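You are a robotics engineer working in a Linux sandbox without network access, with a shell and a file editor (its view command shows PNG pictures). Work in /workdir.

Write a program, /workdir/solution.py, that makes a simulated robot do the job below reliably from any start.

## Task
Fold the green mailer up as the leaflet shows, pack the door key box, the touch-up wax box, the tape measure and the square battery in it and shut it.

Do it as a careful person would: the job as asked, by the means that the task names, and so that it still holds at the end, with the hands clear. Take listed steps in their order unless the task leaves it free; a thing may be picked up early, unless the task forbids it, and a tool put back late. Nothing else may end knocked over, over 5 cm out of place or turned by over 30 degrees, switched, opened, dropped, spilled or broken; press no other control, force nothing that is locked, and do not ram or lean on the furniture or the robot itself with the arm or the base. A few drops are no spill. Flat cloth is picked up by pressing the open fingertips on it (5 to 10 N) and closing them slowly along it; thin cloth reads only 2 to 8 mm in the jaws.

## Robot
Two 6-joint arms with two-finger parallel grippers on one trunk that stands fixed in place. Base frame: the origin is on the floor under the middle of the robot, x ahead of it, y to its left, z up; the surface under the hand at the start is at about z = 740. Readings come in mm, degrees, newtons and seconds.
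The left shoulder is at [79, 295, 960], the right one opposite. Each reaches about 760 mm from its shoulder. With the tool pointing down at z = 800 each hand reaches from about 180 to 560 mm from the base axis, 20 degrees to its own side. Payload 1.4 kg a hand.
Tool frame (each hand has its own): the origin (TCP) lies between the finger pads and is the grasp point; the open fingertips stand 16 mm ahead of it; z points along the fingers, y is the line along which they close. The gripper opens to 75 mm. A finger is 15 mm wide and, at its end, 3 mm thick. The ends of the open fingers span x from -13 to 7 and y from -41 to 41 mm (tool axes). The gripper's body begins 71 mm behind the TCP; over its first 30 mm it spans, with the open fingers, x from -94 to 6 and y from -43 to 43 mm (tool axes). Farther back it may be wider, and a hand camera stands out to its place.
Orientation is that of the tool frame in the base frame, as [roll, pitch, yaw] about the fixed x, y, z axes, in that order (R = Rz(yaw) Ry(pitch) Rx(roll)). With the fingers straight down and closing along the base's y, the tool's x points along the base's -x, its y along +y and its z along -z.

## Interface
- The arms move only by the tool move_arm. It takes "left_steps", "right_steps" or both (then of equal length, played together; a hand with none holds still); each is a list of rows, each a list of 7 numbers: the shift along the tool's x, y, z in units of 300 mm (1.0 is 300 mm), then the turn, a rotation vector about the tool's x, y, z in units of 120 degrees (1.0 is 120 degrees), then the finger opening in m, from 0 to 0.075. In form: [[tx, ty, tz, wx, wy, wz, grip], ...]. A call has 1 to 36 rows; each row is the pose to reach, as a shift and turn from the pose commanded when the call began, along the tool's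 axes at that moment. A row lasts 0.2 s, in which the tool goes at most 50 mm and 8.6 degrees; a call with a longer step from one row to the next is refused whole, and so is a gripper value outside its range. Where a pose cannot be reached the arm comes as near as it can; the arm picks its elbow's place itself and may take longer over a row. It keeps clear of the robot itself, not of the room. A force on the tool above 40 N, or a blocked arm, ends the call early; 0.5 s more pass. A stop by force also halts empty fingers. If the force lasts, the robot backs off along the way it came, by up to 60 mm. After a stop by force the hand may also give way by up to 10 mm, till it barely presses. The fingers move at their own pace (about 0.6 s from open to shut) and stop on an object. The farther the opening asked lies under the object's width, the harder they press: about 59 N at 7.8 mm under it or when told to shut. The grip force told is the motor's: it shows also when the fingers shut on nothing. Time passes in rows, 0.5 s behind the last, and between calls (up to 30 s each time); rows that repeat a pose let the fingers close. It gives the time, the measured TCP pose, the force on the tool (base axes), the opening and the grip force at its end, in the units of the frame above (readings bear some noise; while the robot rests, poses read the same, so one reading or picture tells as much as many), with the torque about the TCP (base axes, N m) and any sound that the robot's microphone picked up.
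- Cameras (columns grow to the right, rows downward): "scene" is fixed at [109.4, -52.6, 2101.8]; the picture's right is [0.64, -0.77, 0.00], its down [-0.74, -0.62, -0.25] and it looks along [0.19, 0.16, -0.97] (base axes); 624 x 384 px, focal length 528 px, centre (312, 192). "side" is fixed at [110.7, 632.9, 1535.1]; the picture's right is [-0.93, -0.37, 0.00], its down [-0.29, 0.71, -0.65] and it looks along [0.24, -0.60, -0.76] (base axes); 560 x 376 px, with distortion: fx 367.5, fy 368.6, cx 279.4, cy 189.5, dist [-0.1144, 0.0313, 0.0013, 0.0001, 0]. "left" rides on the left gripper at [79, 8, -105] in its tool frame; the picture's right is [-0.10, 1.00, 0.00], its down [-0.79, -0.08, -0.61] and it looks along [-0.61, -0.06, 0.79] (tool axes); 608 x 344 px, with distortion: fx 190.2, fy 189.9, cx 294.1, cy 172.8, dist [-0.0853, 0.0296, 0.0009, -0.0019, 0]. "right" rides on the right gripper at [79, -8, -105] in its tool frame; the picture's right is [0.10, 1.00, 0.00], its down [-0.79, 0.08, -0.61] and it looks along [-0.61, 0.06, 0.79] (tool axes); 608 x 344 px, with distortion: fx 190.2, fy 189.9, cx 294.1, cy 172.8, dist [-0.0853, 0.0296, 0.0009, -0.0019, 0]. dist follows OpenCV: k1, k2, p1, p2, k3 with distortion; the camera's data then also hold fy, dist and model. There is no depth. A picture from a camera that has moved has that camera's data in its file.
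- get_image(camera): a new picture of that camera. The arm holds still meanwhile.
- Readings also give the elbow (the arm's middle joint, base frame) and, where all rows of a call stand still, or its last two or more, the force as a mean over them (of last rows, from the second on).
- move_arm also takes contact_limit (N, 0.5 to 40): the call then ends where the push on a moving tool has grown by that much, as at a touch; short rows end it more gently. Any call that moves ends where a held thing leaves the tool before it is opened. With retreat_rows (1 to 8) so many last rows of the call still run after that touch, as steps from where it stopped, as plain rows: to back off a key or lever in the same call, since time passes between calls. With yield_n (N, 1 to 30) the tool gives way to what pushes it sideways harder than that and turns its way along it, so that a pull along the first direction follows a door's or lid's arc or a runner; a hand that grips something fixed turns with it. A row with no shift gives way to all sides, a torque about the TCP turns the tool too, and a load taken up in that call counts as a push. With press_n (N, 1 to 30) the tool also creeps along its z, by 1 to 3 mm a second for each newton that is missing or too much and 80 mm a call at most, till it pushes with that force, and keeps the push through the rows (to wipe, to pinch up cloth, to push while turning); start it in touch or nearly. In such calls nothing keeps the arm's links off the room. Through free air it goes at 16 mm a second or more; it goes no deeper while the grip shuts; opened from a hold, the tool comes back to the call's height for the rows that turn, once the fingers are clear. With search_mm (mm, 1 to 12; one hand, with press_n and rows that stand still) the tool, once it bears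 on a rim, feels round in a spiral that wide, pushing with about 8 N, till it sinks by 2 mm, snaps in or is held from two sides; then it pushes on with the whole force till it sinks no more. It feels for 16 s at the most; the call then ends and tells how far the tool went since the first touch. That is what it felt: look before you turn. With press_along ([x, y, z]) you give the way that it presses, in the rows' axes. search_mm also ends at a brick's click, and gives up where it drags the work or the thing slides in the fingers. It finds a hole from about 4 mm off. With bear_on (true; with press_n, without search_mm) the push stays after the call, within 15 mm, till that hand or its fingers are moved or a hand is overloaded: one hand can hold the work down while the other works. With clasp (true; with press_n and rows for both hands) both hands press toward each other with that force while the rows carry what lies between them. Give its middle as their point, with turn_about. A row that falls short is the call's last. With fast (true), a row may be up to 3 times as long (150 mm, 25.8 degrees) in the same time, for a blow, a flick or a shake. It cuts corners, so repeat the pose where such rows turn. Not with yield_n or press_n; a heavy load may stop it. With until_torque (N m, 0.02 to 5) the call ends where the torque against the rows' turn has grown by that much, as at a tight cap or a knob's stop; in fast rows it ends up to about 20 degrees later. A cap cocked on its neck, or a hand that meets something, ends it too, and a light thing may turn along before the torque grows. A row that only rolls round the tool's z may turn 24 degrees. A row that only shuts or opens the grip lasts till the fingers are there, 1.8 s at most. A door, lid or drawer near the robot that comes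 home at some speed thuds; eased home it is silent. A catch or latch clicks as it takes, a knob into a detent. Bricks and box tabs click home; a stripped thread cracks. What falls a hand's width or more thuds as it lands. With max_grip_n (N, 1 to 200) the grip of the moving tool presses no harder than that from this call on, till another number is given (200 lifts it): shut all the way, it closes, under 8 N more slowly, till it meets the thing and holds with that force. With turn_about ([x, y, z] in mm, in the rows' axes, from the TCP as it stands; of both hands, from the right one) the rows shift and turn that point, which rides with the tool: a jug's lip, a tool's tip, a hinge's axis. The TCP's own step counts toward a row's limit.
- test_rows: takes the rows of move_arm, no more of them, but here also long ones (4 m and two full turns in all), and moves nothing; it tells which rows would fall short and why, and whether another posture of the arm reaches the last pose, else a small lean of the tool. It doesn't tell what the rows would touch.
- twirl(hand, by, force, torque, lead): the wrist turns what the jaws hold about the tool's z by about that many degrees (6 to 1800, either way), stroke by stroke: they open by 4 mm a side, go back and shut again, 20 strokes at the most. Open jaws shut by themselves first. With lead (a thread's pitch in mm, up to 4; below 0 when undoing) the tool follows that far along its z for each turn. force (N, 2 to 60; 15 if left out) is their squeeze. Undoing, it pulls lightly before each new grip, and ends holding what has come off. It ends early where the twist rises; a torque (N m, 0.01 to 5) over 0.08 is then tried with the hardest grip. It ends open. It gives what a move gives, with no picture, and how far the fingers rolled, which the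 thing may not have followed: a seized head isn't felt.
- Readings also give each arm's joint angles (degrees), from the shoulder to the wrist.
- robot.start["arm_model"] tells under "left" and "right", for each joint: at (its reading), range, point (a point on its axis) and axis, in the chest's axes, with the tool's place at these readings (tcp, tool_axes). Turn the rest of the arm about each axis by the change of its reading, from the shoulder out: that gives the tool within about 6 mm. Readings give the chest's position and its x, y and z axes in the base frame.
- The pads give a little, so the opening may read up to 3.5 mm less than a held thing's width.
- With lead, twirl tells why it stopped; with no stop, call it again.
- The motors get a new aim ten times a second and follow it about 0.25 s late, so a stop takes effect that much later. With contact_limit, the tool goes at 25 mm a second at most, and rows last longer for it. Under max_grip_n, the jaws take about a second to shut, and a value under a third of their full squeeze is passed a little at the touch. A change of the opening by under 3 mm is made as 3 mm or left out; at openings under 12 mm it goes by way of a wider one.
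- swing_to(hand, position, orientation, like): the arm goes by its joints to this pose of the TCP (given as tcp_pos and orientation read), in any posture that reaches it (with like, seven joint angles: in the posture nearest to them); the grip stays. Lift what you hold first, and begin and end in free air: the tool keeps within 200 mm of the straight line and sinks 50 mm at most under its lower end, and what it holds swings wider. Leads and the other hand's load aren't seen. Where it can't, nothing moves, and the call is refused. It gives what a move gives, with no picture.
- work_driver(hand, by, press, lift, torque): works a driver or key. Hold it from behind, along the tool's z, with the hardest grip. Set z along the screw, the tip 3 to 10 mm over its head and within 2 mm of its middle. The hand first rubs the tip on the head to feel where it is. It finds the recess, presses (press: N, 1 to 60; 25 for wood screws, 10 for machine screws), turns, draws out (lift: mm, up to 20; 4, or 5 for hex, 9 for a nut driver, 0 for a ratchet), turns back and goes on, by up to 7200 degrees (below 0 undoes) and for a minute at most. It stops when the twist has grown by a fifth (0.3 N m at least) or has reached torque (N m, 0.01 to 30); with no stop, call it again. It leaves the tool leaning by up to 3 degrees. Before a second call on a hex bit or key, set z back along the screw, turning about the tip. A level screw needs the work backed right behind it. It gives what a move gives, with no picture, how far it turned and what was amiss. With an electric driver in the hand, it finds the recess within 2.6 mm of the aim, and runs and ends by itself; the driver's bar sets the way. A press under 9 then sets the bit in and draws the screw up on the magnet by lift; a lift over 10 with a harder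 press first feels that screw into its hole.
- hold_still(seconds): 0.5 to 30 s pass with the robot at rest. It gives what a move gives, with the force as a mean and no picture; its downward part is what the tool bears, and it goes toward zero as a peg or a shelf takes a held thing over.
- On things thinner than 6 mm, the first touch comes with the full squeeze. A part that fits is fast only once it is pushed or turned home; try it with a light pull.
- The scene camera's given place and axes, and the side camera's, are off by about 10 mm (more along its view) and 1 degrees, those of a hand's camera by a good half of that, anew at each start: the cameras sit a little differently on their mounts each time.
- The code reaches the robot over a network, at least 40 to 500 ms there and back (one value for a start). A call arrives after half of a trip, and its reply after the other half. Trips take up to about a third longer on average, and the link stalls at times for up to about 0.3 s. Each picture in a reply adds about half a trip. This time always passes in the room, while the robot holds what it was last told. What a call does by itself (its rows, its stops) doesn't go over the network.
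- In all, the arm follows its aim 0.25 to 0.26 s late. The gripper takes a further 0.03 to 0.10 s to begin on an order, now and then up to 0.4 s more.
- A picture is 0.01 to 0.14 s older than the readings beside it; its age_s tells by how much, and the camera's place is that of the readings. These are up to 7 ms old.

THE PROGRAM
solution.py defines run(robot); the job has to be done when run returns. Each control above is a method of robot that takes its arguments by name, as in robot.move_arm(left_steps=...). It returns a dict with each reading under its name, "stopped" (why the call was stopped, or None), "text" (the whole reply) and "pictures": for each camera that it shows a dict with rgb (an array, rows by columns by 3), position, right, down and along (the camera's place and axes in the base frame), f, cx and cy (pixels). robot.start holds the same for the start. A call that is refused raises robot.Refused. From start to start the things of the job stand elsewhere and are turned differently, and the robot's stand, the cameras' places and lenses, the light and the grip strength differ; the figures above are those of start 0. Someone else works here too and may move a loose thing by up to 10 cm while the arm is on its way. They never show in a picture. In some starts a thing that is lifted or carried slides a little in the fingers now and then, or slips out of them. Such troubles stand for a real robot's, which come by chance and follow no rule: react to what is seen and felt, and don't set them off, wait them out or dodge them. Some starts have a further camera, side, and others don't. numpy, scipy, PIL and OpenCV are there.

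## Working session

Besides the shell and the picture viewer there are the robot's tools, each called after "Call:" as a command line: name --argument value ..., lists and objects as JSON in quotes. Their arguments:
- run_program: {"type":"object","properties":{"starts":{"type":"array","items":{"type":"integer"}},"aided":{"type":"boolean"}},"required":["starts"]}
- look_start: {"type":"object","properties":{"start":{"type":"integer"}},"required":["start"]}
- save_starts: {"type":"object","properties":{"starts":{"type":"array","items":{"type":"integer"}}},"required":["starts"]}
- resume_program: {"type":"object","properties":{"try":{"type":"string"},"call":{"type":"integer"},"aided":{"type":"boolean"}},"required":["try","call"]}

Start 0 reads:
clock: 0.0
left_tcp_pos: [329.5, 219.6, 950.6]
left_orientation: [179.8, 0.2, 179.5]
left_ft_force: [-0.6, -0.5, -0.2]
left_ft_torque: [0.0, -0.04, -0.02]
left_gripper_width: 75.1
left_grasp_force: 0.1
left_joint angles: [14.6, 11.4, 0.0, 98.7, 69.7, 90.2, 14.1]
left_elbow: [129.8, 281.9, 1219.0]
right_tcp_pos: [270.1, -24.9, 951.4]
right_orientation: [179.8, 0.1, -179.0]
right_ft_force: [0.6, 0.0, 0.2]
right_ft_torque: [0.03, -0.02, 0.03]
right_gripper_width: 75.1
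right_grasp_force: 0.1
right_joint angles: [47.4, 22.8, 0.0, 83.6, 73.4, 89.9, 46.4]
right_elbow: [142.9, -209.8, 1202.9]
chest position: [0.0, 0.1, 960.0]
chest axes: [[1.0, -0.0002, 0.0], [0.0002, 1.0, 0.0], [0.0, 0.0, 1.0]]
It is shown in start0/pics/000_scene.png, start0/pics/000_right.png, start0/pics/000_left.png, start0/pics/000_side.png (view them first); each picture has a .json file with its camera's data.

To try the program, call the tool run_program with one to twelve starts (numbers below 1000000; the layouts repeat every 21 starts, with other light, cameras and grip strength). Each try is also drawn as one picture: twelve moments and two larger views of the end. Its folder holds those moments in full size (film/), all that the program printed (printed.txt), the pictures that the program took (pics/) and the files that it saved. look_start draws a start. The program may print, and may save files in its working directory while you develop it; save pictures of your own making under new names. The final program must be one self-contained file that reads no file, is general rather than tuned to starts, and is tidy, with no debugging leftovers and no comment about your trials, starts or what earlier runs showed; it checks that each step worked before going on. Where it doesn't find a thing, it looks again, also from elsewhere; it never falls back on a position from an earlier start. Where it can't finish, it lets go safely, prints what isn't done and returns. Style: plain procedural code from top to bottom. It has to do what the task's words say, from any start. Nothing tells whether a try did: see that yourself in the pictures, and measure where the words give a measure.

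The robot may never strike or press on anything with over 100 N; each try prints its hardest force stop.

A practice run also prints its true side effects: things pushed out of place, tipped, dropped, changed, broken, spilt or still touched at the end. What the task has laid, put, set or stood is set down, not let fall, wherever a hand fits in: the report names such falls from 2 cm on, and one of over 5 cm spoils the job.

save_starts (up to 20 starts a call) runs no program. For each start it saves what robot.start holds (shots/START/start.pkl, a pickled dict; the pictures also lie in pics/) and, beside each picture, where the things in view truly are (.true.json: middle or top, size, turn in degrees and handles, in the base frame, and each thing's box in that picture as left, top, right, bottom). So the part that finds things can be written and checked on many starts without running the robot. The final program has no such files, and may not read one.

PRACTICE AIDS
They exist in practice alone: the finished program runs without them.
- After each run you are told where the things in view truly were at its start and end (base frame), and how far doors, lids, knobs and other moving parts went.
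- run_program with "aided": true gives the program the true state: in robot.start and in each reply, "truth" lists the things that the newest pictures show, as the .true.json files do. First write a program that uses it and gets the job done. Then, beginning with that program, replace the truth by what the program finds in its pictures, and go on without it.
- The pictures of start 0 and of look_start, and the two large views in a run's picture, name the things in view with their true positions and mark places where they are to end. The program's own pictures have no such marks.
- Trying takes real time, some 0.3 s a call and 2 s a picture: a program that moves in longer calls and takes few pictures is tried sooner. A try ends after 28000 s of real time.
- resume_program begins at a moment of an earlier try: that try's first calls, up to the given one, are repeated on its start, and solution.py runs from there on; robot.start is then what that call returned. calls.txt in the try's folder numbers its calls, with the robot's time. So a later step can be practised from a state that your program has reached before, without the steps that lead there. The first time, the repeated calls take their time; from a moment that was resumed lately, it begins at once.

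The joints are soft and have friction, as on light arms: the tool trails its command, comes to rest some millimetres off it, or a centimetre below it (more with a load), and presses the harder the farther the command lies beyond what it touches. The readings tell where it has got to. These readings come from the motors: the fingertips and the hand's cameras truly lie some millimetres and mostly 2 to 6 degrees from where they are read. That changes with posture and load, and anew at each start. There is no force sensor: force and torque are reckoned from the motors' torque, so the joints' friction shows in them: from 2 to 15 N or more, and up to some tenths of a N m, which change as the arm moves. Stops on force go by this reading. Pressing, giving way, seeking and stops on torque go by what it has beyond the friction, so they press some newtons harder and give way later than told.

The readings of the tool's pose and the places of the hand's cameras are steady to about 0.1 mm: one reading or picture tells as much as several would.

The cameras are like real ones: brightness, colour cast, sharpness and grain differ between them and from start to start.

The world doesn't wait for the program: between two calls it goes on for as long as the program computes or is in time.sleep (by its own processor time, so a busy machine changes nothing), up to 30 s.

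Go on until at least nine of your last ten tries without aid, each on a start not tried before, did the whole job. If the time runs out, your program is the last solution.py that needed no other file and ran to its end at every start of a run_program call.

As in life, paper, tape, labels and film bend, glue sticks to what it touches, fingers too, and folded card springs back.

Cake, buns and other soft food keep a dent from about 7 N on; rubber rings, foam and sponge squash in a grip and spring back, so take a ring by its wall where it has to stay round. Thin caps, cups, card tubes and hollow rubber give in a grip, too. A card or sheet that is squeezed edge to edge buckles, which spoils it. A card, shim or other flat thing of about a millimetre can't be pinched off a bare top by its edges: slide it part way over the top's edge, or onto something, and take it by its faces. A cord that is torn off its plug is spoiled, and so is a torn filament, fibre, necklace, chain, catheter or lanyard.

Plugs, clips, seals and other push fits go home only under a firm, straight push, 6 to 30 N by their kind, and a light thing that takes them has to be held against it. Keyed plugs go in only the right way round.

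```bash
cd /workdir; ls -laR . | head -50; cat start0/pics/*.json; nproc; free -g; python3 -c "import cv2, scipy, numpy; print(cv2.__version__, scipy.__version__, numpy.__version__)"; python3 --version
```

```text
.:
total 16
drwxr-xr-x  4 agent agent 4096 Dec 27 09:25 .
drwxr-xr-x 22 root  root  4096 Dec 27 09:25 ..
drwxr-xr-x  2 agent agent 4096 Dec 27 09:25 pics
drwxr-xr-x  3 agent agent 4096 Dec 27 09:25 start0

./pics:
total 8
drwxr-xr-x 2 agent agent 4096 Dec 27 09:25 .
drwxr-xr-x 4 agent agent 4096 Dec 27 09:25 ..

./start0:
total 12
drwxr-xr-x 3 agent agent 4096 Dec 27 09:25 .
drwxr-xr-x 4 agent agent 4096 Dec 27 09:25 ..
drwxr-xr-x 2 agent agent 4096 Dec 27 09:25 pics

./start0/pics:
total 1188
drwxr-xr-x 2 agent agent   4096 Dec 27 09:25 .
drwxr-xr-x 3 agent agent   4096 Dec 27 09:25 ..
-rw-r--r-- 1 agent agent    275 Jan  1  1970 000_left.json
-rw-r--r-- 1 agent agent 275344 Jan  1  1970 000_left.png
-rw-r--r-- 1 agent agent    275 Jan  1  1970 000_right.json
-rw-r--r-- 1 agent agent 264507 Jan  1  1970 000_right.png
-rw-r--r-- 1 agent agent    194 Jan  1  1970 000_scene.json
-rw-r--r-- 1 agent agent 328737 Jan  1  1970 000_scene.png
-rw-r--r-- 1 agent agent    275 Jan  1  1970 000_side.json
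-rw-r--r-- 1 agent agent 315106 Jan  1  1970 000_side.png
{"position": [250.0, 228.4, 1054.9], "right": [0.1064, 0.9943, 0.0038], "down": [0.7828, -0.0862, 0.6162], "along": [0.6131, -0.0627, -0.7876], "f": 190.2, "cx": 294.1, "cy": 172.8, "fy": 189.9, "dist": [-0.0853, 0.0296, 0.0009, -0.0019, 0], "model": "radial", "age_s": 0.04}{"position": [191.1, -34.0, 1055.9], "right": [-0.1137, 0.9935, 0.0023], "down": [0.7836, 0.0883, 0.6149], "along": [0.6107, 0.0718, -0.7886], "f": 190.2, "cx": 294.1, "cy": 172.8, "fy": 189.9, "dist": [-0.0853, 0.0296, 0.0009, -0.0019, 0], "model": "radial", "age_s": 0.037}{"position": [109.4, -52.6, 2101.8], "right": [0.6423, -0.7665, 0.0], "down": [-0.743, -0.6227, -0.2453], "along": [0.188, 0.1576, -0.9694], "f": 527.5, "cx": 312.0, "cy": 192.0, "age_s": 0.069}{"position": [110.7, 632.9, 1535.1], "right": [-0.9271, -0.3747, 0.0], "down": [-0.2855, 0.7064, -0.6477], "along": [0.2427, -0.6005, -0.7619], "f": 367.5, "cx": 279.4, "cy": 189.5, "fy": 368.6, "dist": [-0.1144, 0.0313, 0.0013, 0.0001, 0], "model": "radial", "age_s": 0.089}2
               total        used        free      shared  buff/cache   available
Mem:               3           0           3           0           0           3
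Swap:              0           0           0
4.12.0 1.16.1 2.3.5
Python 3.13.15
```

View /workdir/start0/pics/000_scene.png

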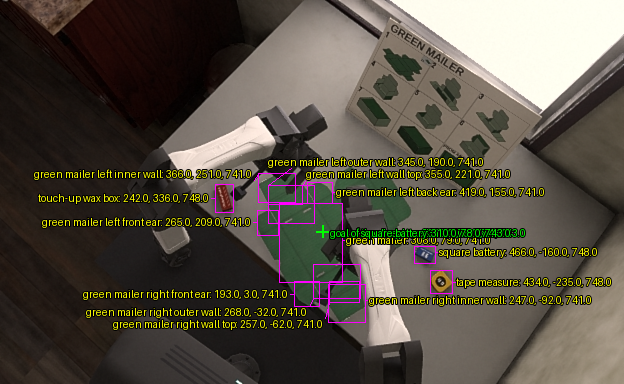

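View /workdir/start0/pics/000_right.png

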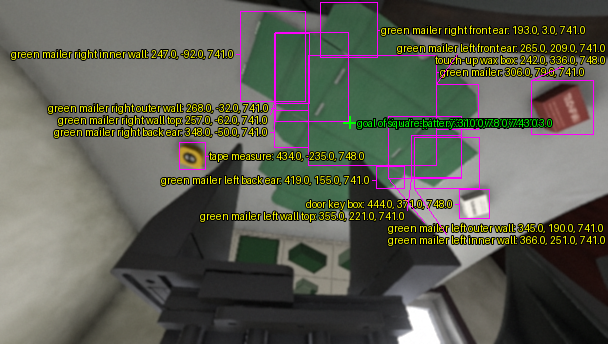

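View /workdir/start0/pics/000_left.png

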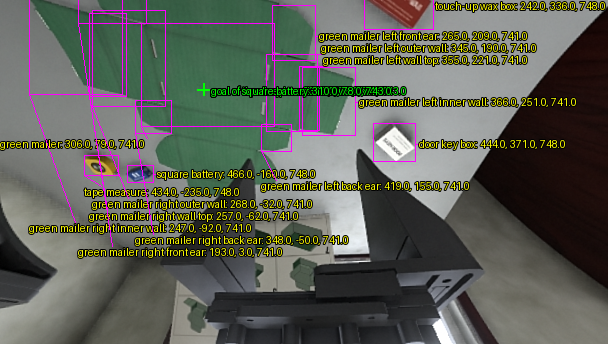

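View /workdir/start0/pics/000_side.png

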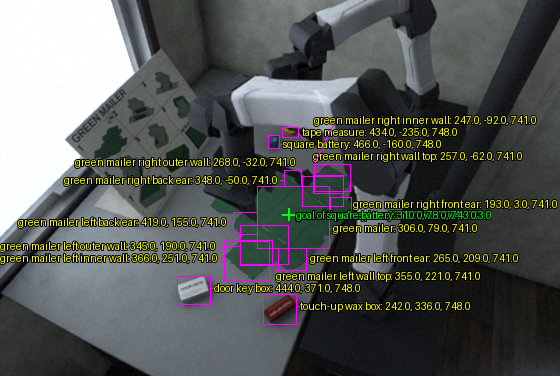

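Call:
save_starts --starts '[0,1,2,3,4,5,6,7,8,9,10,11,12,13,14,15,16,17,18,19]'

```text
shots/0: start.pkl, pics/000_scene.true.json, pics/000_right.true.json, pics/000_left.true.json, pics/000_side.true.json
shots/1: start.pkl, pics/000_scene.true.json, pics/000_right.true.json, pics/000_left.true.json, pics/000_side.true.json
shots/2: start.pkl, pics/000_scene.true.json, pics/000_right.true.json, pics/000_left.true.json, pics/000_side.true.json
shots/3: start.pkl, pics/000_scene.true.json, pics/000_right.true.json, pics/000_left.true.json, pics/000_side.true.json
shots/4: start.pkl, pics/000_scene.true.json, pics/000_right.true.json, pics/000_left.true.json, pics/000_side.true.json
shots/5: start.pkl, pics/000_scene.true.json, pics/000_right.true.json, pics/000_left.true.json, pics/000_side.true.json
shots/6: start.pkl, pics/000_scene.true.json, pics/000_right.true.json, pics/000_left.true.json, pics/000_side.true.json
shots/7: start.pkl, pics/000_scene.true.json, pics/000_right.true.json, pics/000_left.true.json, pics/000_side.true.json
shots/8: start.pkl, pics/000_scene.true.json, pics/000_right.true.json, pics/000_left.true.json, pics/000_side.true.json
shots/9: start.pkl, pics/000_scene.true.json, pics/000_right.true.json, pics/000_left.true.json, pics/000_side.true.json
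shots/10: start.pkl, pics/000_scene.true.json, pics/000_right.true.json, pics/000_left.true.json, pics/000_side.true.json
shots/11: start.pkl, pics/000_scene.true.json, pics/000_right.true.json, pics/000_left.true.json, pics/000_side.true.json
shots/12: start.pkl, pics/000_scene.true.json, pics/000_right.true.json, pics/000_left.true.json, pics/000_side.true.json
shots/13: start.pkl, pics/000_scene.true.json, pics/000_right.true.json, pics/000_left.true.json, pics/000_side.true.json
shots/14: start.pkl, pics/000_scene.true.json, pics/000_right.true.json, pics/000_left.true.json, pics/000_side.true.json
shots/15: start.pkl, pics/000_scene.true.json, pics/000_right.true.json, pics/000_left.true.json, pics/000_side.true.json
shots/16: start.pkl, pics/000_scene.true.json, pics/000_right.true.json, pics/000_left.true.json, pics/000_side.true.json
shots/17: start.pkl, pics/000_scene.true.json, pics/000_right.true.json, pics/000_left.true.json, pics/000_side.true.json
shots/18: start.pkl, pics/000_scene.true.json, pics/000_right.true.json, pics/000_left.true.json, pics/000_side.true.json
shots/19: start.pkl, pics/000_scene.true.json, pics/000_right.true.json, pics/000_left.true.json, pics/000_side.true.json
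```

Call:
save_starts --starts '[20,21,22,23,24,25,26,27,28,29,30,31,32,33,34,35,36,37,38,39]'

```text
shots/20: start.pkl, pics/000_scene.true.json, pics/000_right.true.json, pics/000_left.true.json, pics/000_side.true.json
shots/21: start.pkl, pics/000_scene.true.json, pics/000_right.true.json, pics/000_left.true.json, pics/000_side.true.json
shots/22: start.pkl, pics/000_scene.true.json, pics/000_right.true.json, pics/000_left.true.json, pics/000_side.true.json
shots/23: start.pkl, pics/000_scene.true.json, pics/000_right.true.json, pics/000_left.true.json, pics/000_side.true.json
shots/24: start.pkl, pics/000_scene.true.json, pics/000_right.true.json, pics/000_left.true.json, pics/000_side.true.json
shots/25: start.pkl, pics/000_scene.true.json, pics/000_right.true.json, pics/000_left.true.json, pics/000_side.true.json
shots/26: start.pkl, pics/000_scene.true.json, pics/000_right.true.json, pics/000_left.true.json, pics/000_side.true.json
shots/27: start.pkl, pics/000_scene.true.json, pics/000_right.true.json, pics/000_left.true.json, pics/000_side.true.json
shots/28: start.pkl, pics/000_scene.true.json, pics/000_right.true.json, pics/000_left.true.json, pics/000_side.true.json
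shots/29: start.pkl, pics/000_scene.true.json, pics/000_right.true.json, pics/000_left.true.json, pics/000_side.true.json
shots/30: start.pkl, pics/000_scene.true.json, pics/000_right.true.json, pics/000_left.true.json, pics/000_side.true.json
shots/31: start.pkl, pics/000_scene.true.json, pics/000_right.true.json, pics/000_left.true.json, pics/000_side.true.json
shots/32: start.pkl, pics/000_scene.true.json, pics/000_right.true.json, pics/000_left.true.json, pics/000_side.true.json
shots/33: start.pkl, pics/000_scene.true.json, pics/000_right.true.json, pics/000_left.true.json, pics/000_side.true.json
shots/34: start.pkl, pics/000_scene.true.json, pics/000_right.true.json, pics/000_left.true.json, pics/000_side.true.json
shots/35: start.pkl, pics/000_scene.true.json, pics/000_right.true.json, pics/000_left.true.json, pics/000_side.true.json
shots/36: start.pkl, pics/000_scene.true.json, pics/000_right.true.json, pics/000_left.true.json, pics/000_side.true.json
shots/37: start.pkl, pics/000_scene.true.json, pics/000_right.true.json, pics/000_left.true.json, pics/000_side.true.json
shots/38: start.pkl, pics/000_scene.true.json, pics/000_right.true.json, pics/000_left.true.json, pics/000_side.true.json
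shots/39: start.pkl, pics/000_scene.true.json, pics/000_right.true.json, pics/000_left.true.json, pics/000_side.true.json
```

```bash
cd /workdir; ls -R shots/0; cat shots/0/pics/000_scene.true.json; echo; python3 -c "
import pickle
d=pickle.load(open('shots/0/start.pkl','rb'))
for k,v in d.items():
    if k=='pictures':
        for c,p in v.items(): print(c,{a:(b if a!='rgb' else b.shape) for a,b in p.items()})
    else: print(k,v)
"
```

```text
shots/0:
pics
start.pkl

shots/0/pics:
000_left.json
000_left.png
000_left.true.json
000_right.json
000_right.png
000_right.true.json
000_scene.json
000_scene.png
000_scene.true.json
000_side.json
000_side.png
000_side.true.json
{"time_s": 0.0, "things": [{"name": "green mailer", "centre": [306.0, 79.0, 741.0], "size": [176.0, 108.0, 3.0], "yaw": -109.0, "tilt": 0, "foot_top_z": [740.0, 743.0], "box": [279, 203, 342, 282]}, {"name": "door key box", "centre": [444.0, 371.0, 748.0], "size": [65.0, 40.0, 17.0], "yaw": -135.0, "tilt": 0, "foot_top_z": [740.0, 757.0]}, {"name": "green mailer inside", "top": [310.0, 78.0, 743.0], "size": [132.0, 81.0], "yaw": -109.0}, {"name": "touch-up wax box", "centre": [242.0, 336.0, 748.0], "size": [70.0, 28.0, 17.0], "yaw": 58.0, "tilt": 0, "foot_top_z": [740.0, 757.0], "box": [215, 184, 233, 212]}, {"name": "tape measure", "centre": [434.0, -235.0, 748.0], "size": [44.0, 44.0, 17.0], "yaw": 77.0, "tilt": 0, "foot_top_z": [740.0, 757.0], "box": [430, 270, 452, 293]}, {"name": "square battery", "centre": [466.0, -160.0, 748.0], "size": [48.0, 26.0, 17.0], "yaw": 101.0, "tilt": 0, "foot_top_z": [740.0, 757.0], "box": [414, 246, 435, 263]}, {"name": "green mailer right outer wall", "centre": [268.0, -32.0, 741.0], "moves": "turns", "axis": [-0.95, 0.33, 0.0], "pivot": [277.0, -4.0, 741.0], "now":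 -0.0, "shut_open": [90.0, 0.0], "box": [313, 264, 360, 298]}, {"name": "green mailer right wall top", "centre": [257.0, -62.0, 741.0], "moves": "turns", "axis": [-0.95, 0.33, 0.0], "pivot": [258.0, -59.0, 741.0], "now": 0.0, "shut_open": [90.0, 0.0], "box": [329, 281, 359, 302]}, {"name": "green mailer left wall top", "centre": [355.0, 221.0, 741.0], "moves": "turns", "axis": [0.95, -0.33, 0.0], "pivot": [354.0, 218.0, 741.0], "now": 0.0, "shut_open": [90.0, 0.0], "box": [268, 185, 302, 204]}, {"name": "green mailer left outer wall", "centre": [345.0, 190.0, 741.0], "moves": "turns", "axis": [0.95, -0.33, 0.0], "pivot": [335.0, 163.0, 741.0], "now": -0.0, "shut_open": [90.0, 0.0], "box": [268, 185, 314, 223]}, {"name": "green mailer left inner wall", "centre": [366.0, 251.0, 741.0], "handles": [[372.0, 271.0, 741.0]], "moves": "turns", "axis": [0.95, -0.33, 0.0], "pivot": [356.0, 224.0, 741.0], "now": 0.0, "shut_open": [90.0, 0.0], "box": [258, 173, 295, 202]}, {"name": "green mailer right inner wall", "centre": [247.0, -92.0, 741.0], "handles": [[240.0, -112.0, 741.0]], "moves": "turns", "axis": [-0.95, 0.33, 0.0], "pivot": [256.0, -65.0, 741.0], "now": 0.0, "shut_open": [90.0, 0.0], "box": [328, 284, 365, 322]}, {"name": "green mailer left front ear", "centre": [265.0, 209.0, 741.0], "handles": [[274.0, 225.0, 741.0]], "moves": "turns", "axis": [0.95, -0.33, 0.0], "pivot": [255.0, 187.0, 741.0], "now": -0.0, "shut_open": [90.0, 0.0], "box": [257, 210, 278, 235]}, {"name": "green mailer right back ear", "centre": [348.0, -50.0, 741.0], "handles": [[338.0, -66.0, 741.0]], "moves": "turns", "axis": [-0.95, 0.33, 0.0], "pivot": [358.0, -28.0, 741.0], "now": 0.0, "shut_open": [90.0, 0.0]}, {"name": "green mailer right front ear", "centre": [193.0, 3.0, 741.0], "handles": [[191.0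, -15.0, 741.0]], "moves": "turns", "axis": [-0.95, 0.33, 0.0], "pivot": [199.0, 26.0, 741.0], "now": -0.0, "shut_open": [90.0, 0.0], "box": [294, 281, 319, 306]}, {"name": "green mailer left back ear", "centre": [419.0, 155.0, 741.0], "handles": [[421.0, 174.0, 741.0]], "moves": "turns", "axis": [0.95, -0.33, 0.0], "pivot": [413.0, 132.0, 741.0], "now": 0.0, "shut_open": [90.0, 0.0], "box": [307, 182, 332, 203]}]}
stopped None
text clock: 0.0
left_tcp_pos: [329.5, 219.6, 950.6]
left_orientation: [179.8, 0.2, 179.5]
left_ft_force: [-0.6, -0.5, -0.2]
left_ft_torque: [0.0, -0.04, -0.02]
left_gripper_width: 75.1
left_grasp_force: 0.1
left_joint angles: [14.6, 11.4, 0.0, 98.7, 69.7, 90.2, 14.1]
left_elbow: [129.8, 281.9, 1219.0]
right_tcp_pos: [270.1, -24.9, 951.4]
right_orientation: [179.8, 0.1, -179.0]
right_ft_force: [0.6, 0.0, 0.2]
right_ft_torque: [0.03, -0.02, 0.03]
right_gripper_width: 75.1
right_grasp_force: 0.1
right_joint angles: [47.4, 22.8, 0.0, 83.6, 73.4, 89.9, 46.4]
right_elbow: [142.9, -209.8, 1202.9]
chest position: [0.0, 0.1, 960.0]
chest axes: [[1.0, -0.0002, 0.0], [0.0002, 1.0, 0.0], [0.0, 0.0, 1.0]]
clock 0.0
left_tcp_pos [329.5, 219.6, 950.6]
left_orientation [179.8, 0.2, 179.5]
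left_ft_force [-0.6, -0.5, -0.2]
left_ft_torque [0.0, -0.04, -0.02]
left_gripper_width 75.1
left_grasp_force 0.1
left_joint angles [14.6, 11.4, 0.0, 98.7, 69.7, 90.2, 14.1]
left_elbow [129.8, 281.9, 1219.0]
right_tcp_pos [270.1, -24.9, 951.4]
right_orientation [179.8, 0.1, -179.0]
right_ft_force [0.6, 0.0, 0.2]
right_ft_torque [0.03, -0.02, 0.03]
right_gripper_width 75.1
right_grasp_force 0.1
right_joint angles [47.4, 22.8, 0.0, 83.6, 73.4, 89.9, 46.4]
right_elbow [142.9, -209.8, 1202.9]
chest position [0.0, 0.1, 960.0]
chest axes [[1.0, -0.0002, 0.0], [0.0002, 1.0, 0.0], [0.0, 0.0, 1.0]]
scene {'position': array([ 109.4,  -52.6, 2101.8]), 'right': array([ 0.6423, -0.7665,  0.    ]), 'down': array([-0.743 , -0.6227, -0.2453]), 'along': array([ 0.188 ,  0.1576, -0.9694]), 'f': 527.5, 'cx': 312.0, 'cy': 192.0, 'age_s': 0.069, 'rgb': (384, 624, 3)}
right {'position': array([ 191.1,  -34. , 1055.9]), 'right': array([-0.1137,  0.9935,  0.0023]), 'down': array([0.7836, 0.0883, 0.6149]), 'along': array([ 0.6107,  0.0718, -0.7886]), 'f': 190.2, 'cx': 294.1, 'cy': 172.8, 'fy': 189.9, 'dist': array([-0.0853,  0.0296,  0.0009, -0.0019,  0.    ]), 'model': 'radial', 'age_s': 0.037, 'rgb': (344, 608, 3)}
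left {'position': array([ 250. ,  228.4, 1054.9]), 'right': array([0.1064, 0.9943, 0.0038]), 'down': array([ 0.7828, -0.0862,  0.6162]), 'along': array([ 0.6131, -0.0627, -0.7876]), 'f': 190.2, 'cx': 294.1, 'cy': 172.8, 'fy': 189.9, 'dist': array([-0.0853,  0.0296,  0.0009, -0.0019,  0.    ]), 'model': 'radial', 'age_s': 0.04, 'rgb': (344, 608, 3)}
side {'position': array([ 110.7,  632.9, 1535.1]), 'right': array([-0.9271, -0.3747,  0.    ]), 'down': array([-0.2855,  0.7064, -0.6477]), 'along': array([ 0.2427, -0.6005, -0.7619]), 'f': 367.5, 'cx': 279.4, 'cy': 189.5, 'fy': 368.6, 'dist': array([-1.144e-01,  3.130e-02,  1.300e-03,  1.000e-04,  0.000e+00]), 'model': 'radial', 'age_s': 0.089, 'rgb': (376, 560, 3)}
arm_model {'left': {'at': [14.56, 11.42, 0.0, 98.67, 69.75, 90.24, 14.1], 'range': [[-148.0, 173.0], [-88.0, 118.0], [0.0, 0.0], [2.0, 175.0], [-88.0, 88.0], [2.0, 178.0], [-118.0, 118.0]], 'point': [[60.0, 300.0, -40.9], [79.4, 294.9, 0.0], [79.4, 294.9, 0.0], [129.9, 281.8, 258.8], [372.6, 218.8, 231.0], [411.0, 208.8, 157.1], [372.9, 218.9, 121.7]], 'axis': [[0.0, 0.0, -1.0], [0.2514, 0.9679, 0.0], [0.0, 0.0, 0.0], [0.2514, 0.9679, 0.0], [0.2514, 0.9679, 0.0], [0.9679, -0.2514, 0.003], [-0.004, -0.0033, 1.0]], 'slides': [False, False, False, False, False, False, False], 'tcp': [329.5, 219.6, -9.5], 'tool_axes': [[-1.0, 0.008, -0.0039], [0.008, 1.0, 0.0033], [0.004, 0.0033, -1.0]]}, 'right': {'at': [47.37, 22.79, 0.0, 83.58, 73.44, 89.95, 46.37], 'range': [[-148.0, 173.0], [-88.0, 118.0], [0.0, 0.0], [2.0, 175.0], [-88.0, 88.0], [2.0, 178.0], [-118.0, 118.0]], 'point': [[60.0, -300.0, -40.9], [73.5, -285.3, 0.0], [73.5, -285.3, 0.0], [142.8, -210.0, 243.4], [313.5, -24.6, 231.9], [340.4, 4.6, 158.0], [313.7, -24.4, 122.6]], 'axis': [[0.0, 0.0, 1.0], [-0.7357, 0.6773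, 0.0], [0.0, 0.0, 0.0], [-0.7357, 0.6773, 0.0], [-0.7357, 0.6773, 0.0], [-0.6773, -0.7357, -0.0032], [0.0015, 0.003, -1.0]], 'slides': [False, False, False, False, False, False, False], 'tcp': [269.9, -24.7, -8.5], 'tool_axes': [[-0.9998, -0.0174, -0.0016], [-0.0174, 0.9998, 0.003], [0.0015, 0.003, -1.0]]}}
```

```bash
cd /workdir; mkdir -p tmp; cat > tmp/summ.py <<'E'
import json,glob,pickle
import numpy as np
for s in range(40):
    th={}
    for c in ['scene','left','right','side']:
        try: d=json.load(open(f'shots/{s}/pics/000_{c}.true.json'))
        except: continue
        for t in d['things']: th[t['name']]=t
    d=pickle.load(open(f'shots/{s}/start.pkl','rb'))
    print(s,list(d['pictures']),np.round(d['left_tcp_pos']),np.round(d['right_tcp_pos']),d['chest position'])
    for n,t in th.items():
        if 'moves' in t or 'inside' in n: continue
        print('     ',n,t.get('centre',t.get('top')),t['size'],t['yaw'])
E
python3 tmp/summ.py; python3 -c "
import json
for c in ['left','right','side']:
    d=json.load(open(f'/workdir/shots/0/pics/000_{c}.true.json'))
    print(c,[t['name'] for t in d['things']])
"
```

```text
0 ['scene', 'right', 'left', 'side'] [330. 220. 951.] [270. -25. 951.] [0.0, 0.1, 960.0]
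      green mailer [306.0, 79.0, 741.0] [176.0, 108.0, 3.0] -109.0
      door key box [444.0, 371.0, 748.0] [65.0, 40.0, 17.0] -135.0
      touch-up wax box [242.0, 336.0, 748.0] [70.0, 28.0, 17.0] 58.0
      tape measure [434.0, -235.0, 748.0] [44.0, 44.0, 17.0] 77.0
      square battery [466.0, -160.0, 748.0] [48.0, 26.0, 17.0] 101.0
1 ['scene', 'right', 'left', 'side'] [269.  52. 984.] [ 283. -174. 1019.] [0.1, 0.1, 960.2]
      green mailer [326.0, -55.0, 741.0] [176.0, 108.0, 3.0] -68.0
      door key box [317.0, 206.0, 748.0] [65.0, 40.0, 17.0] -113.0
      touch-up wax box [403.0, 155.0, 748.0] [70.0, 28.0, 17.0] 34.0
      tape measure [398.0, -315.0, 748.0] [44.0, 44.0, 17.0] 16.0
      square battery [273.0, -340.0, 748.0] [48.0, 26.0, 17.0] -33.0
2 ['scene', 'right', 'left', 'side'] [350. 184. 950.] [317. -98. 950.] [-0.1, -0.1, 959.9]
      green mailer [460.0, 10.0, 741.0] [176.0, 108.0, 3.0] -78.0
      door key box [363.0, 311.0, 748.0] [65.0, 40.0, 17.0] 59.0
      touch-up wax box [527.0, 296.0, 748.0] [70.0, 28.0, 17.0] 35.0
      tape measure [610.0, -193.0, 748.0] [44.0, 44.0, 17.0] 87.0
      square battery [387.0, -222.0, 748.0] [48.0, 26.0, 17.0] -152.0
3 ['scene', 'right', 'left', 'side'] [315. 234. 994.] [268. -50. 950.] [0.1, 0.0, 959.9]
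      green mailer [293.0, 137.0, 741.0] [176.0, 108.0, 3.0] -99.0
      door key box [244.0, 436.0, 748.0] [65.0, 40.0, 17.0] 144.0
      touch-up wax box [446.0, 320.0, 748.0] [70.0, 28.0, 17.0] -113.0
      tape measure [374.0, -161.0, 748.0] [44.0, 44.0, 17.0] 109.0
      square battery [350.0, -247.0, 748.0] [48.0, 26.0, 17.0] -177.0
4 ['scene', 'right', 'left', 'side'] [ 267.   62. 1009.] [ 352. -267.  951.] [0.0, -0.3, 960.0]
      green mailer [393.0, -75.0, 741.0] [176.0, 108.0, 3.0] 75.0
      door key box [375.0, 189.0, 748.0] [65.0, 40.0, 17.0] -17.0
      touch-up wax box [233.0, 178.0, 748.0] [70.0, 28.0, 17.0] 99.0
      tape measure [520.0, -310.0, 748.0] [44.0, 44.0, 17.0] 112.0
      square battery [362.0, -402.0, 748.0] [48.0, 26.0, 17.0] 154.0
5 ['scene', 'right', 'left', 'side'] [300. 147. 976.] [ 253. -100. 1017.] [-0.1, -0.1, 959.8]
      green mailer [459.0, 2.0, 741.0] [176.0, 108.0, 3.0] -113.0
      door key box [462.0, 392.0, 748.0] [65.0, 40.0, 17.0] -3.0
      touch-up wax box [582.0, 304.0, 748.0] [70.0, 28.0, 17.0] 98.0
      tape measure [521.0, -241.0, 748.0] [44.0, 44.0, 17.0] -108.0
      square battery [354.0, -264.0, 748.0] [48.0, 26.0, 17.0] -130.0
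6 ['scene', 'right', 'left', 'side'] [303. 253. 949.] [268. -34. 950.] [0.1, -0.2, 960.1]
      green mailer [351.0, 86.0, 741.0] [176.0, 108.0, 3.0] -110.0
      door key box [261.0, 443.0, 748.0] [65.0, 40.0, 17.0] -162.0
      touch-up wax box [522.0, 284.0, 748.0] [70.0, 28.0, 17.0] 150.0
      tape measure [242.0, -227.0, 748.0] [44.0, 44.0, 17.0] -148.0
      square battery [316.0, -196.0, 748.0] [48.0, 26.0, 17.0] 42.0
7 ['scene', 'right', 'left', 'side'] [312. 114. 979.] [256. -84. 990.] [0.1, 0.0, 960.1]
      green mailer [462.0, 6.0, 741.0] [176.0, 108.0, 3.0] -107.0
      door key box [593.0, 325.0, 748.0] [65.0, 40.0, 17.0] 3.0
      touch-up wax box [627.0, 218.0, 748.0] [70.0, 28.0, 17.0] -138.0
      tape measure [536.0, -238.0, 748.0] [44.0, 44.0, 17.0] 16.0
      square battery [443.0, -317.0, 748.0] [48.0, 26.0, 17.0] -90.0
8 ['scene', 'right', 'left', 'side'] [307. 135. 951.] [ 350. -180.  952.] [-0.0, 0.1, 960.0]
      green mailer [286.0, -30.0, 741.0] [176.0, 108.0, 3.0] -112.0
      door key box [371.0, 364.0, 748.0] [65.0, 40.0, 17.0] 38.0
      touch-up wax box [205.0, 171.0, 748.0] [70.0, 28.0, 17.0] 166.0
      tape measure [334.0, -246.0, 748.0] [44.0, 44.0, 17.0] -125.0
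      square battery [346.0, -352.0, 748.0] [48.0, 26.0, 17.0] 66.0
9 ['scene', 'right', 'left', 'side'] [355. 176. 952.] [ 295. -156. 1005.] [0.3, -0.0, 960.1]
      green mailer [424.0, -58.0, 741.0] [176.0, 108.0, 3.0] 35.0
      door key box [543.0, 412.0, 748.0] [65.0, 40.0, 17.0] -77.0
      touch-up wax box [569.0, 267.0, 748.0] [70.0, 28.0, 17.0] 32.0
      tape measure [447.0, -402.0, 748.0] [44.0, 44.0, 17.0] 131.0
      square battery [380.0, -259.0, 748.0] [48.0, 26.0, 17.0] -107.0
10 ['scene', 'right', 'left', 'side'] [308. 120. 951.] [ 253. -471.  948.] [-0.1, -0.1, 959.9]
      green mailer [418.0, 6.0, 741.0] [176.0, 108.0, 3.0] -52.0
      door key box [394.0, 274.0, 748.0] [65.0, 40.0, 17.0] -7.0
      touch-up wax box [287.0, 257.0, 748.0] [70.0, 28.0, 17.0] -134.0
      tape measure [425.0, -226.0, 748.0] [44.0, 44.0, 17.0] 115.0
      square battery [402.0, -461.0, 748.0] [48.0, 26.0, 17.0] 39.0
11 ['scene', 'right', 'left', 'side'] [299. 260. 950.] [ 366. -460.  951.] [-0.1, 0.1, 959.9]
      green mailer [469.0, 137.0, 741.0] [176.0, 108.0, 3.0] 179.0
      door key box [395.0, 387.0, 748.0] [65.0, 40.0, 17.0] 0.0
      touch-up wax box [521.0, 399.0, 748.0] [70.0, 28.0, 17.0] 165.0
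      tape measure [532.0, -152.0, 748.0] [44.0, 44.0, 17.0] 99.0
      square battery [340.0, -327.0, 748.0] [48.0, 26.0, 17.0] -6.0
12 ['scene', 'right', 'left', 'side'] [262.  69. 974.] [ 301. -144.  985.] [-0.1, -0.1, 959.9]
      green mailer [387.0, -66.0, 741.0] [176.0, 108.0, 3.0] -36.0
      door key box [422.0, 254.0, 748.0] [65.0, 40.0, 17.0] 26.0
      touch-up wax box [281.0, 152.0, 748.0] [70.0, 28.0, 17.0] 44.0
      tape measure [342.0, -271.0, 748.0] [44.0, 44.0, 17.0] 27.0
      square battery [642.0, -276.0, 748.0] [48.0, 26.0, 17.0] -44.0
13 ['scene', 'right', 'left', 'side'] [310. 541. 951.] [ 360. -159.  950.] [0.1, 0.1, 959.9]
      green mailer [422.0, -1.0, 741.0] [176.0, 108.0, 3.0] -81.0
      door key box [590.0, 307.0, 748.0] [65.0, 40.0, 17.0] 7.0
      touch-up wax box [395.0, 419.0, 748.0] [70.0, 28.0, 17.0] -72.0
      tape measure [575.0, -184.0, 748.0] [44.0, 44.0, 17.0] 52.0
      square battery [389.0, -312.0, 748.0] [48.0, 26.0, 17.0] 158.0
14 ['scene', 'right', 'left', 'side'] [308. 131. 988.] [ 370. -196.  951.] [-0.0, -0.1, 960.1]
      green mailer [372.0, -69.0, 741.0] [176.0, 108.0, 3.0] -37.0
      door key box [304.0, 406.0, 748.0] [65.0, 40.0, 17.0] 119.0
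      touch-up wax box [393.0, 282.0, 748.0] [70.0, 28.0, 17.0] 103.0
      tape measure [393.0, -274.0, 748.0] [44.0, 44.0, 17.0] 43.0
      square battery [248.0, -255.0, 748.0] [48.0, 26.0, 17.0] -36.0
15 ['scene', 'right', 'left', 'side'] [357. 170. 950.] [ 309. -123.  951.] [0.2, 0.0, 959.8]
      green mailer [437.0, 38.0, 741.0] [176.0, 108.0, 3.0] -119.0
      door key box [387.0, 284.0, 748.0] [65.0, 40.0, 17.0] 113.0
      touch-up wax box [643.0, 134.0, 748.0] [70.0, 28.0, 17.0] -82.0
      tape measure [571.0, -327.0, 748.0] [44.0, 44.0, 17.0] 122.0
      square battery [428.0, -313.0, 748.0] [48.0, 26.0, 17.0] -113.0
16 ['scene', 'right', 'left', 'side'] [369. 237. 950.] [269. -30. 951.] [0.1, -0.0, 959.8]
      green mailer [402.0, 67.0, 741.0] [176.0, 108.0, 3.0] -73.0
      door key box [484.0, 395.0, 748.0] [65.0, 40.0, 17.0] 10.0
      touch-up wax box [351.0, 350.0, 748.0] [70.0, 28.0, 17.0] -82.0
      tape measure [345.0, -231.0, 748.0] [44.0, 44.0, 17.0] -127.0
      square battery [559.0, -150.0, 748.0] [48.0, 26.0, 17.0] 26.0
17 ['scene', 'right', 'left', 'side'] [317. 237. 951.] [321. -83. 952.] [-0.1, -0.2, 960.1]
      green mailer [426.0, 62.0, 741.0] [176.0, 108.0, 3.0] 111.0
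      door key box [343.0, 474.0, 748.0] [65.0, 40.0, 17.0] 165.0
      touch-up wax box [275.0, 203.0, 748.0] [70.0, 28.0, 17.0] -168.0
      tape measure [331.0, -240.0, 748.0] [44.0, 44.0, 17.0] -97.0
      square battery [376.0, -145.0, 748.0] [48.0, 26.0, 17.0] 112.0
18 ['scene', 'right', 'left', 'side'] [ 305.  250. 1007.] [320. -84. 952.] [0.3, -0.1, 960.0]
      green mailer [458.0, 133.0, 741.0] [176.0, 108.0, 3.0] -134.0
      door key box [373.0, 310.0, 748.0] [65.0, 40.0, 17.0] 110.0
      touch-up wax box [575.0, 430.0, 748.0] [70.0, 28.0, 17.0] 70.0
      tape measure [408.0, -279.0, 748.0] [44.0, 44.0, 17.0] 90.0
      square battery [654.0, -223.0, 748.0] [48.0, 26.0, 17.0] 89.0
19 ['scene', 'right', 'left', 'side'] [305. 134. 950.] [ 273. -450.  949.] [0.1, 0.2, 960.0]
      green mailer [430.0, -11.0, 741.0] [176.0, 108.0, 3.0] 31.0
      door key box [458.0, 314.0, 748.0] [65.0, 40.0, 17.0] -109.0
      touch-up wax box [365.0, 317.0, 748.0] [70.0, 28.0, 17.0] -28.0
      tape measure [425.0, -243.0, 748.0] [44.0, 44.0, 17.0] -143.0
      square battery [504.0, -155.0, 748.0] [48.0, 26.0, 17.0] -123.0
20 ['scene', 'right', 'left', 'side'] [294. 266. 974.] [269.  -2. 984.] [-0.0, -0.2, 960.0]
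      green mailer [321.0, 58.0, 741.0] [176.0, 108.0, 3.0] 23.0
      door key box [461.0, 366.0, 748.0] [65.0, 40.0, 17.0] 31.0
      touch-up wax box [230.0, 424.0, 748.0] [70.0, 28.0, 17.0] -126.0
      tape measure [523.0, -140.0, 748.0] [44.0, 44.0, 17.0] -144.0
      square battery [187.0, -117.0, 748.0] [48.0, 26.0, 17.0] 64.0
21 ['scene', 'right', 'left', 'side'] [330. 220. 950.] [268. -56. 951.] [0.1, -0.0, 960.1]
      green mailer [306.0, 79.0, 741.0] [176.0, 108.0, 3.0] -109.0
      door key box [444.0, 371.0, 748.0] [65.0, 40.0, 17.0] -135.0
      touch-up wax box [242.0, 336.0, 748.0] [70.0, 28.0, 17.0] 58.0
      tape measure [434.0, -235.0, 748.0] [44.0, 44.0, 17.0] 77.0
      square battery [466.0, -160.0, 748.0] [48.0, 26.0, 17.0] 101.0
22 ['scene', 'right', 'left', 'side'] [321.  84. 952.] [ 342. -193.  951.] [-0.0, -0.1, 959.9]
      green mailer [326.0, -55.0, 741.0] [176.0, 108.0, 3.0] -68.0
      door key box [317.0, 206.0, 748.0] [65.0, 40.0, 17.0] -113.0
      touch-up wax box [403.0, 155.0, 748.0] [70.0, 28.0, 17.0] 34.0
      tape measure [398.0, -315.0, 748.0] [44.0, 44.0, 17.0] 16.0
      square battery [273.0, -340.0, 748.0] [48.0, 26.0, 17.0] -33.0
23 ['scene', 'right', 'left', 'side'] [346. 194. 951.] [ 358. -164.  950.] [0.0, 0.2, 960.0]
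      green mailer [460.0, 10.0, 741.0] [176.0, 108.0, 3.0] -78.0
      door key box [363.0, 311.0, 748.0] [65.0, 40.0, 17.0] 59.0
      touch-up wax box [528.0, 296.0, 748.0] [70.0, 28.0, 17.0] 35.0
      tape measure [610.0, -193.0, 748.0] [44.0, 44.0, 17.0] 87.0
      square battery [387.0, -222.0, 748.0] [48.0, 26.0, 17.0] -152.0
24 ['scene', 'right', 'left', 'side'] [332. 295. 949.] [269.   6. 951.] [-0.2, 0.1, 960.1]
      green mailer [293.0, 137.0, 741.0] [176.0, 108.0, 3.0] -99.0
      door key box [244.0, 436.0, 748.0] [65.0, 40.0, 17.0] 144.0
      touch-up wax box [446.0, 320.0, 748.0] [70.0, 28.0, 17.0] -113.0
      tape measure [374.0, -161.0, 748.0] [44.0, 44.0, 17.0] 109.0
      square battery [350.0, -247.0, 748.0] [48.0, 26.0, 17.0] -177.0
25 ['scene', 'right', 'left', 'side'] [267.  43. 976.] [ 287. -168. 1016.] [-0.0, 0.2, 960.0]
      green mailer [393.0, -75.0, 741.0] [176.0, 108.0, 3.0] 75.0
      door key box [375.0, 189.0, 748.0] [65.0, 40.0, 17.0] -17.0
      touch-up wax box [233.0, 178.0, 748.0] [70.0, 28.0, 17.0] 99.0
      tape measure [520.0, -310.0, 748.0] [44.0, 44.0, 17.0] 112.0
      square battery [362.0, -402.0, 748.0] [48.0, 26.0, 17.0] 154.0
26 ['scene', 'right', 'left', 'side'] [346. 191. 950.] [ 315. -109.  949.] [0.0, -0.0, 959.9]
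      green mailer [459.0, 2.0, 741.0] [176.0, 108.0, 3.0] -113.0
      door key box [462.0, 392.0, 748.0] [65.0, 40.0, 17.0] -3.0
      touch-up wax box [582.0, 304.0, 748.0] [70.0, 28.0, 17.0] 98.0
      tape measure [521.0, -241.0, 748.0] [44.0, 44.0, 17.0] -108.0
      square battery [354.0, -264.0, 748.0] [48.0, 26.0, 17.0] -130.0
27 ['scene', 'right', 'left', 'side'] [ 294.  266. 1008.] [266. -53. 989.] [-0.1, 0.1, 960.1]
      green mailer [351.0, 86.0, 741.0] [176.0, 108.0, 3.0] -110.0
      door key box [261.0, 443.0, 748.0] [65.0, 40.0, 17.0] -162.0
      touch-up wax box [522.0, 284.0, 748.0] [70.0, 28.0, 17.0] 150.0
      tape measure [242.0, -227.0, 748.0] [44.0, 44.0, 17.0] -148.0
      square battery [316.0, -196.0, 748.0] [48.0, 26.0, 17.0] 42.0
28 ['scene', 'right', 'left', 'side'] [327. 527. 953.] [ 264. -465. 1008.] [0.0, 0.1, 960.1]
      green mailer [462.0, 6.0, 741.0] [176.0, 108.0, 3.0] -107.0
      door key box [593.0, 325.0, 748.0] [65.0, 40.0, 17.0] 3.0
      touch-up wax box [627.0, 218.0, 748.0] [70.0, 28.0, 17.0] -138.0
      tape measure [536.0, -238.0, 748.0] [44.0, 44.0, 17.0] 16.0
      square battery [443.0, -317.0, 748.0] [48.0, 26.0, 17.0] -90.0
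29 ['scene', 'right', 'left', 'side'] [314. 109. 951.] [ 353. -174.  952.] [0.0, 0.1, 960.0]
      green mailer [286.0, -30.0, 741.0] [176.0, 108.0, 3.0] -112.0
      door key box [371.0, 364.0, 748.0] [65.0, 40.0, 17.0] 38.0
      touch-up wax box [205.0, 171.0, 748.0] [70.0, 28.0, 17.0] 166.0
      tape measure [334.0, -246.0, 748.0] [44.0, 44.0, 17.0] -125.0
      square battery [346.0, -352.0, 748.0] [48.0, 26.0, 17.0] 66.0
30 ['scene', 'right', 'left', 'side'] [271. 455. 974.] [ 300. -146.  978.] [0.0, 0.0, 959.8]
      green mailer [424.0, -58.0, 741.0] [176.0, 108.0, 3.0] 35.0
      door key box [543.0, 412.0, 748.0] [65.0, 40.0, 17.0] -77.0
      touch-up wax box [569.0, 267.0, 748.0] [70.0, 28.0, 17.0] 32.0
      tape measure [447.0, -402.0, 748.0] [44.0, 44.0, 17.0] 131.0
      square battery [380.0, -259.0, 748.0] [48.0, 26.0, 17.0] -107.0
31 ['scene', 'right', 'left', 'side'] [317.  95. 952.] [ 292. -160. 1010.] [0.1, -0.1, 960.1]
      green mailer [418.0, 6.0, 741.0] [176.0, 108.0, 3.0] -52.0
      door key box [394.0, 274.0, 748.0] [65.0, 40.0, 17.0] -7.0
      touch-up wax box [287.0, 257.0, 748.0] [70.0, 28.0, 17.0] -134.0
      tape measure [425.0, -226.0, 748.0] [44.0, 44.0, 17.0] 115.0
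      square battery [402.0, -461.0, 748.0] [48.0, 26.0, 17.0] 39.0
32 ['scene', 'right', 'left', 'side'] [319. 276. 950.] [ 366. -460.  951.] [0.1, 0.1, 960.0]
      green mailer [469.0, 136.0, 741.0] [176.0, 108.0, 3.0] 179.0
      door key box [395.0, 387.0, 748.0] [65.0, 40.0, 17.0] 0.0
      touch-up wax box [521.0, 399.0, 748.0] [70.0, 28.0, 17.0] 165.0
      tape measure [532.0, -152.0, 748.0] [44.0, 44.0, 17.0] 99.0
      square battery [340.0, -327.0, 748.0] [48.0, 26.0, 17.0] -6.0
33 ['scene', 'right', 'left', 'side'] [309. 118. 975.] [ 299. -144.  983.] [-0.0, -0.2, 960.1]
      green mailer [387.0, -66.0, 741.0] [176.0, 108.0, 3.0] -36.0
      door key box [422.0, 254.0, 748.0] [65.0, 40.0, 17.0] 26.0
      touch-up wax box [281.0, 152.0, 748.0] [70.0, 28.0, 17.0] 44.0
      tape measure [342.0, -271.0, 748.0] [44.0, 44.0, 17.0] 27.0
      square battery [642.0, -276.0, 748.0] [48.0, 26.0, 17.0] -44.0
34 ['scene', 'right', 'left', 'side'] [306. 131. 949.] [322. -77. 950.] [-0.0, 0.1, 959.9]
      green mailer [422.0, -1.0, 741.0] [176.0, 108.0, 3.0] -81.0
      door key box [590.0, 307.0, 748.0] [65.0, 40.0, 17.0] 7.0
      touch-up wax box [395.0, 419.0, 748.0] [70.0, 28.0, 17.0] -72.0
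      tape measure [575.0, -184.0, 748.0] [44.0, 44.0, 17.0] 52.0
      square battery [389.0, -312.0, 748.0] [48.0, 26.0, 17.0] 158.0
35 ['scene', 'right', 'left', 'side'] [259.  84. 986.] [ 295. -153. 1022.] [-0.1, 0.1, 959.9]
      green mailer [372.0, -69.0, 741.0] [176.0, 108.0, 3.0] -37.0
      door key box [304.0, 406.0, 748.0] [65.0, 40.0, 17.0] 119.0
      touch-up wax box [393.0, 282.0, 748.0] [70.0, 28.0, 17.0] 103.0
      tape measure [393.0, -274.0, 748.0] [44.0, 44.0, 17.0] 43.0
      square battery [248.0, -255.0, 748.0] [48.0, 26.0, 17.0] -36.0
36 ['scene', 'right', 'left', 'side'] [311. 114. 992.] [ 356. -166.  951.] [0.0, 0.1, 960.1]
      green mailer [437.0, 38.0, 741.0] [176.0, 108.0, 3.0] -119.0
      door key box [387.0, 284.0, 748.0] [65.0, 40.0, 17.0] 113.0
      touch-up wax box [643.0, 134.0, 748.0] [70.0, 28.0, 17.0] -82.0
      tape measure [571.0, -327.0, 748.0] [44.0, 44.0, 17.0] 122.0
      square battery [428.0, -313.0, 748.0] [48.0, 26.0, 17.0] -113.0
37 ['scene', 'right', 'left', 'side'] [279. 571. 952.] [270. -32. 994.] [-0.0, 0.2, 960.1]
      green mailer [402.0, 68.0, 741.0] [176.0, 108.0, 3.0] -73.0
      door key box [483.0, 395.0, 748.0] [65.0, 40.0, 17.0] 10.0
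      touch-up wax box [351.0, 350.0, 748.0] [70.0, 28.0, 17.0] -82.0
      tape measure [345.0, -231.0, 748.0] [44.0, 44.0, 17.0] -127.0
      square battery [559.0, -150.0, 748.0] [48.0, 26.0, 17.0] 26.0
38 ['scene', 'right', 'left', 'side'] [330. 216. 986.] [ 314. -104.  951.] [-0.1, 0.0, 960.1]
      green mailer [426.0, 62.0, 741.0] [176.0, 108.0, 3.0] 111.0
      door key box [343.0, 474.0, 748.0] [65.0, 40.0, 17.0] 165.0
      touch-up wax box [275.0, 203.0, 748.0] [70.0, 28.0, 17.0] -168.0
      tape measure [331.0, -240.0, 748.0] [44.0, 44.0, 17.0] -97.0
      square battery [376.0, -145.0, 748.0] [48.0, 26.0, 17.0] 112.0
39 ['scene', 'right', 'left', 'side'] [292. 159. 978.] [265. -60. 998.] [-0.1, -0.0, 960.0]
      green mailer [458.0, 133.0, 741.0] [176.0, 108.0, 3.0] -134.0
      door key box [373.0, 310.0, 748.0] [65.0, 40.0, 17.0] 110.0
      touch-up wax box [575.0, 430.0, 748.0] [70.0, 28.0, 17.0] 70.0
      tape measure [408.0, -279.0, 748.0] [44.0, 44.0, 17.0] 90.0
      square battery [654.0, -223.0, 748.0] [48.0, 26.0, 17.0] 89.0
left ['green mailer', 'door key box', 'green mailer inside', 'touch-up wax box', 'tape measure', 'square battery', 'green mailer right outer wall', 'green mailer right wall top', 'green mailer left wall top', 'green mailer left outer wall', 'green mailer left inner wall', 'green mailer right inner wall', 'green mailer left front ear', 'green mailer right back ear', 'green mailer right front ear', 'green mailer left back ear']
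right ['green mailer', 'door key box', 'green mailer inside', 'touch-up wax box', 'tape measure', 'square battery', 'green mailer right outer wall', 'green mailer right wall top', 'green mailer left wall top', 'green mailer left outer wall', 'green mailer left inner wall', 'green mailer right inner wall', 'green mailer left front ear', 'green mailer right back ear', 'green mailer right front ear', 'green mailer left back ear']
side ['green mailer', 'door key box', 'green mailer inside', 'touch-up wax box', 'tape measure', 'square battery', 'green mailer right outer wall', 'green mailer right wall top', 'green mailer left wall top', 'green mailer left outer wall', 'green mailer left inner wall', 'green mailer right inner wall', 'green mailer left front ear', 'green mailer right back ear', 'green mailer right front ear', 'green mailer left back ear']
```

```bash
cd /workdir; python3 -c "
import cv2, numpy as np
ims=[cv2.imread(f'shots/{s}/pics/000_scene.png') for s in range(12)]
ims=[cv2.resize(i,(624,384)) for i in ims]
cv2.imwrite('tmp/m.png',np.vstack([np.hstack(ims[i:i+3]) for i in range(0,12,3)]))
"
```

```text
(no output)
```

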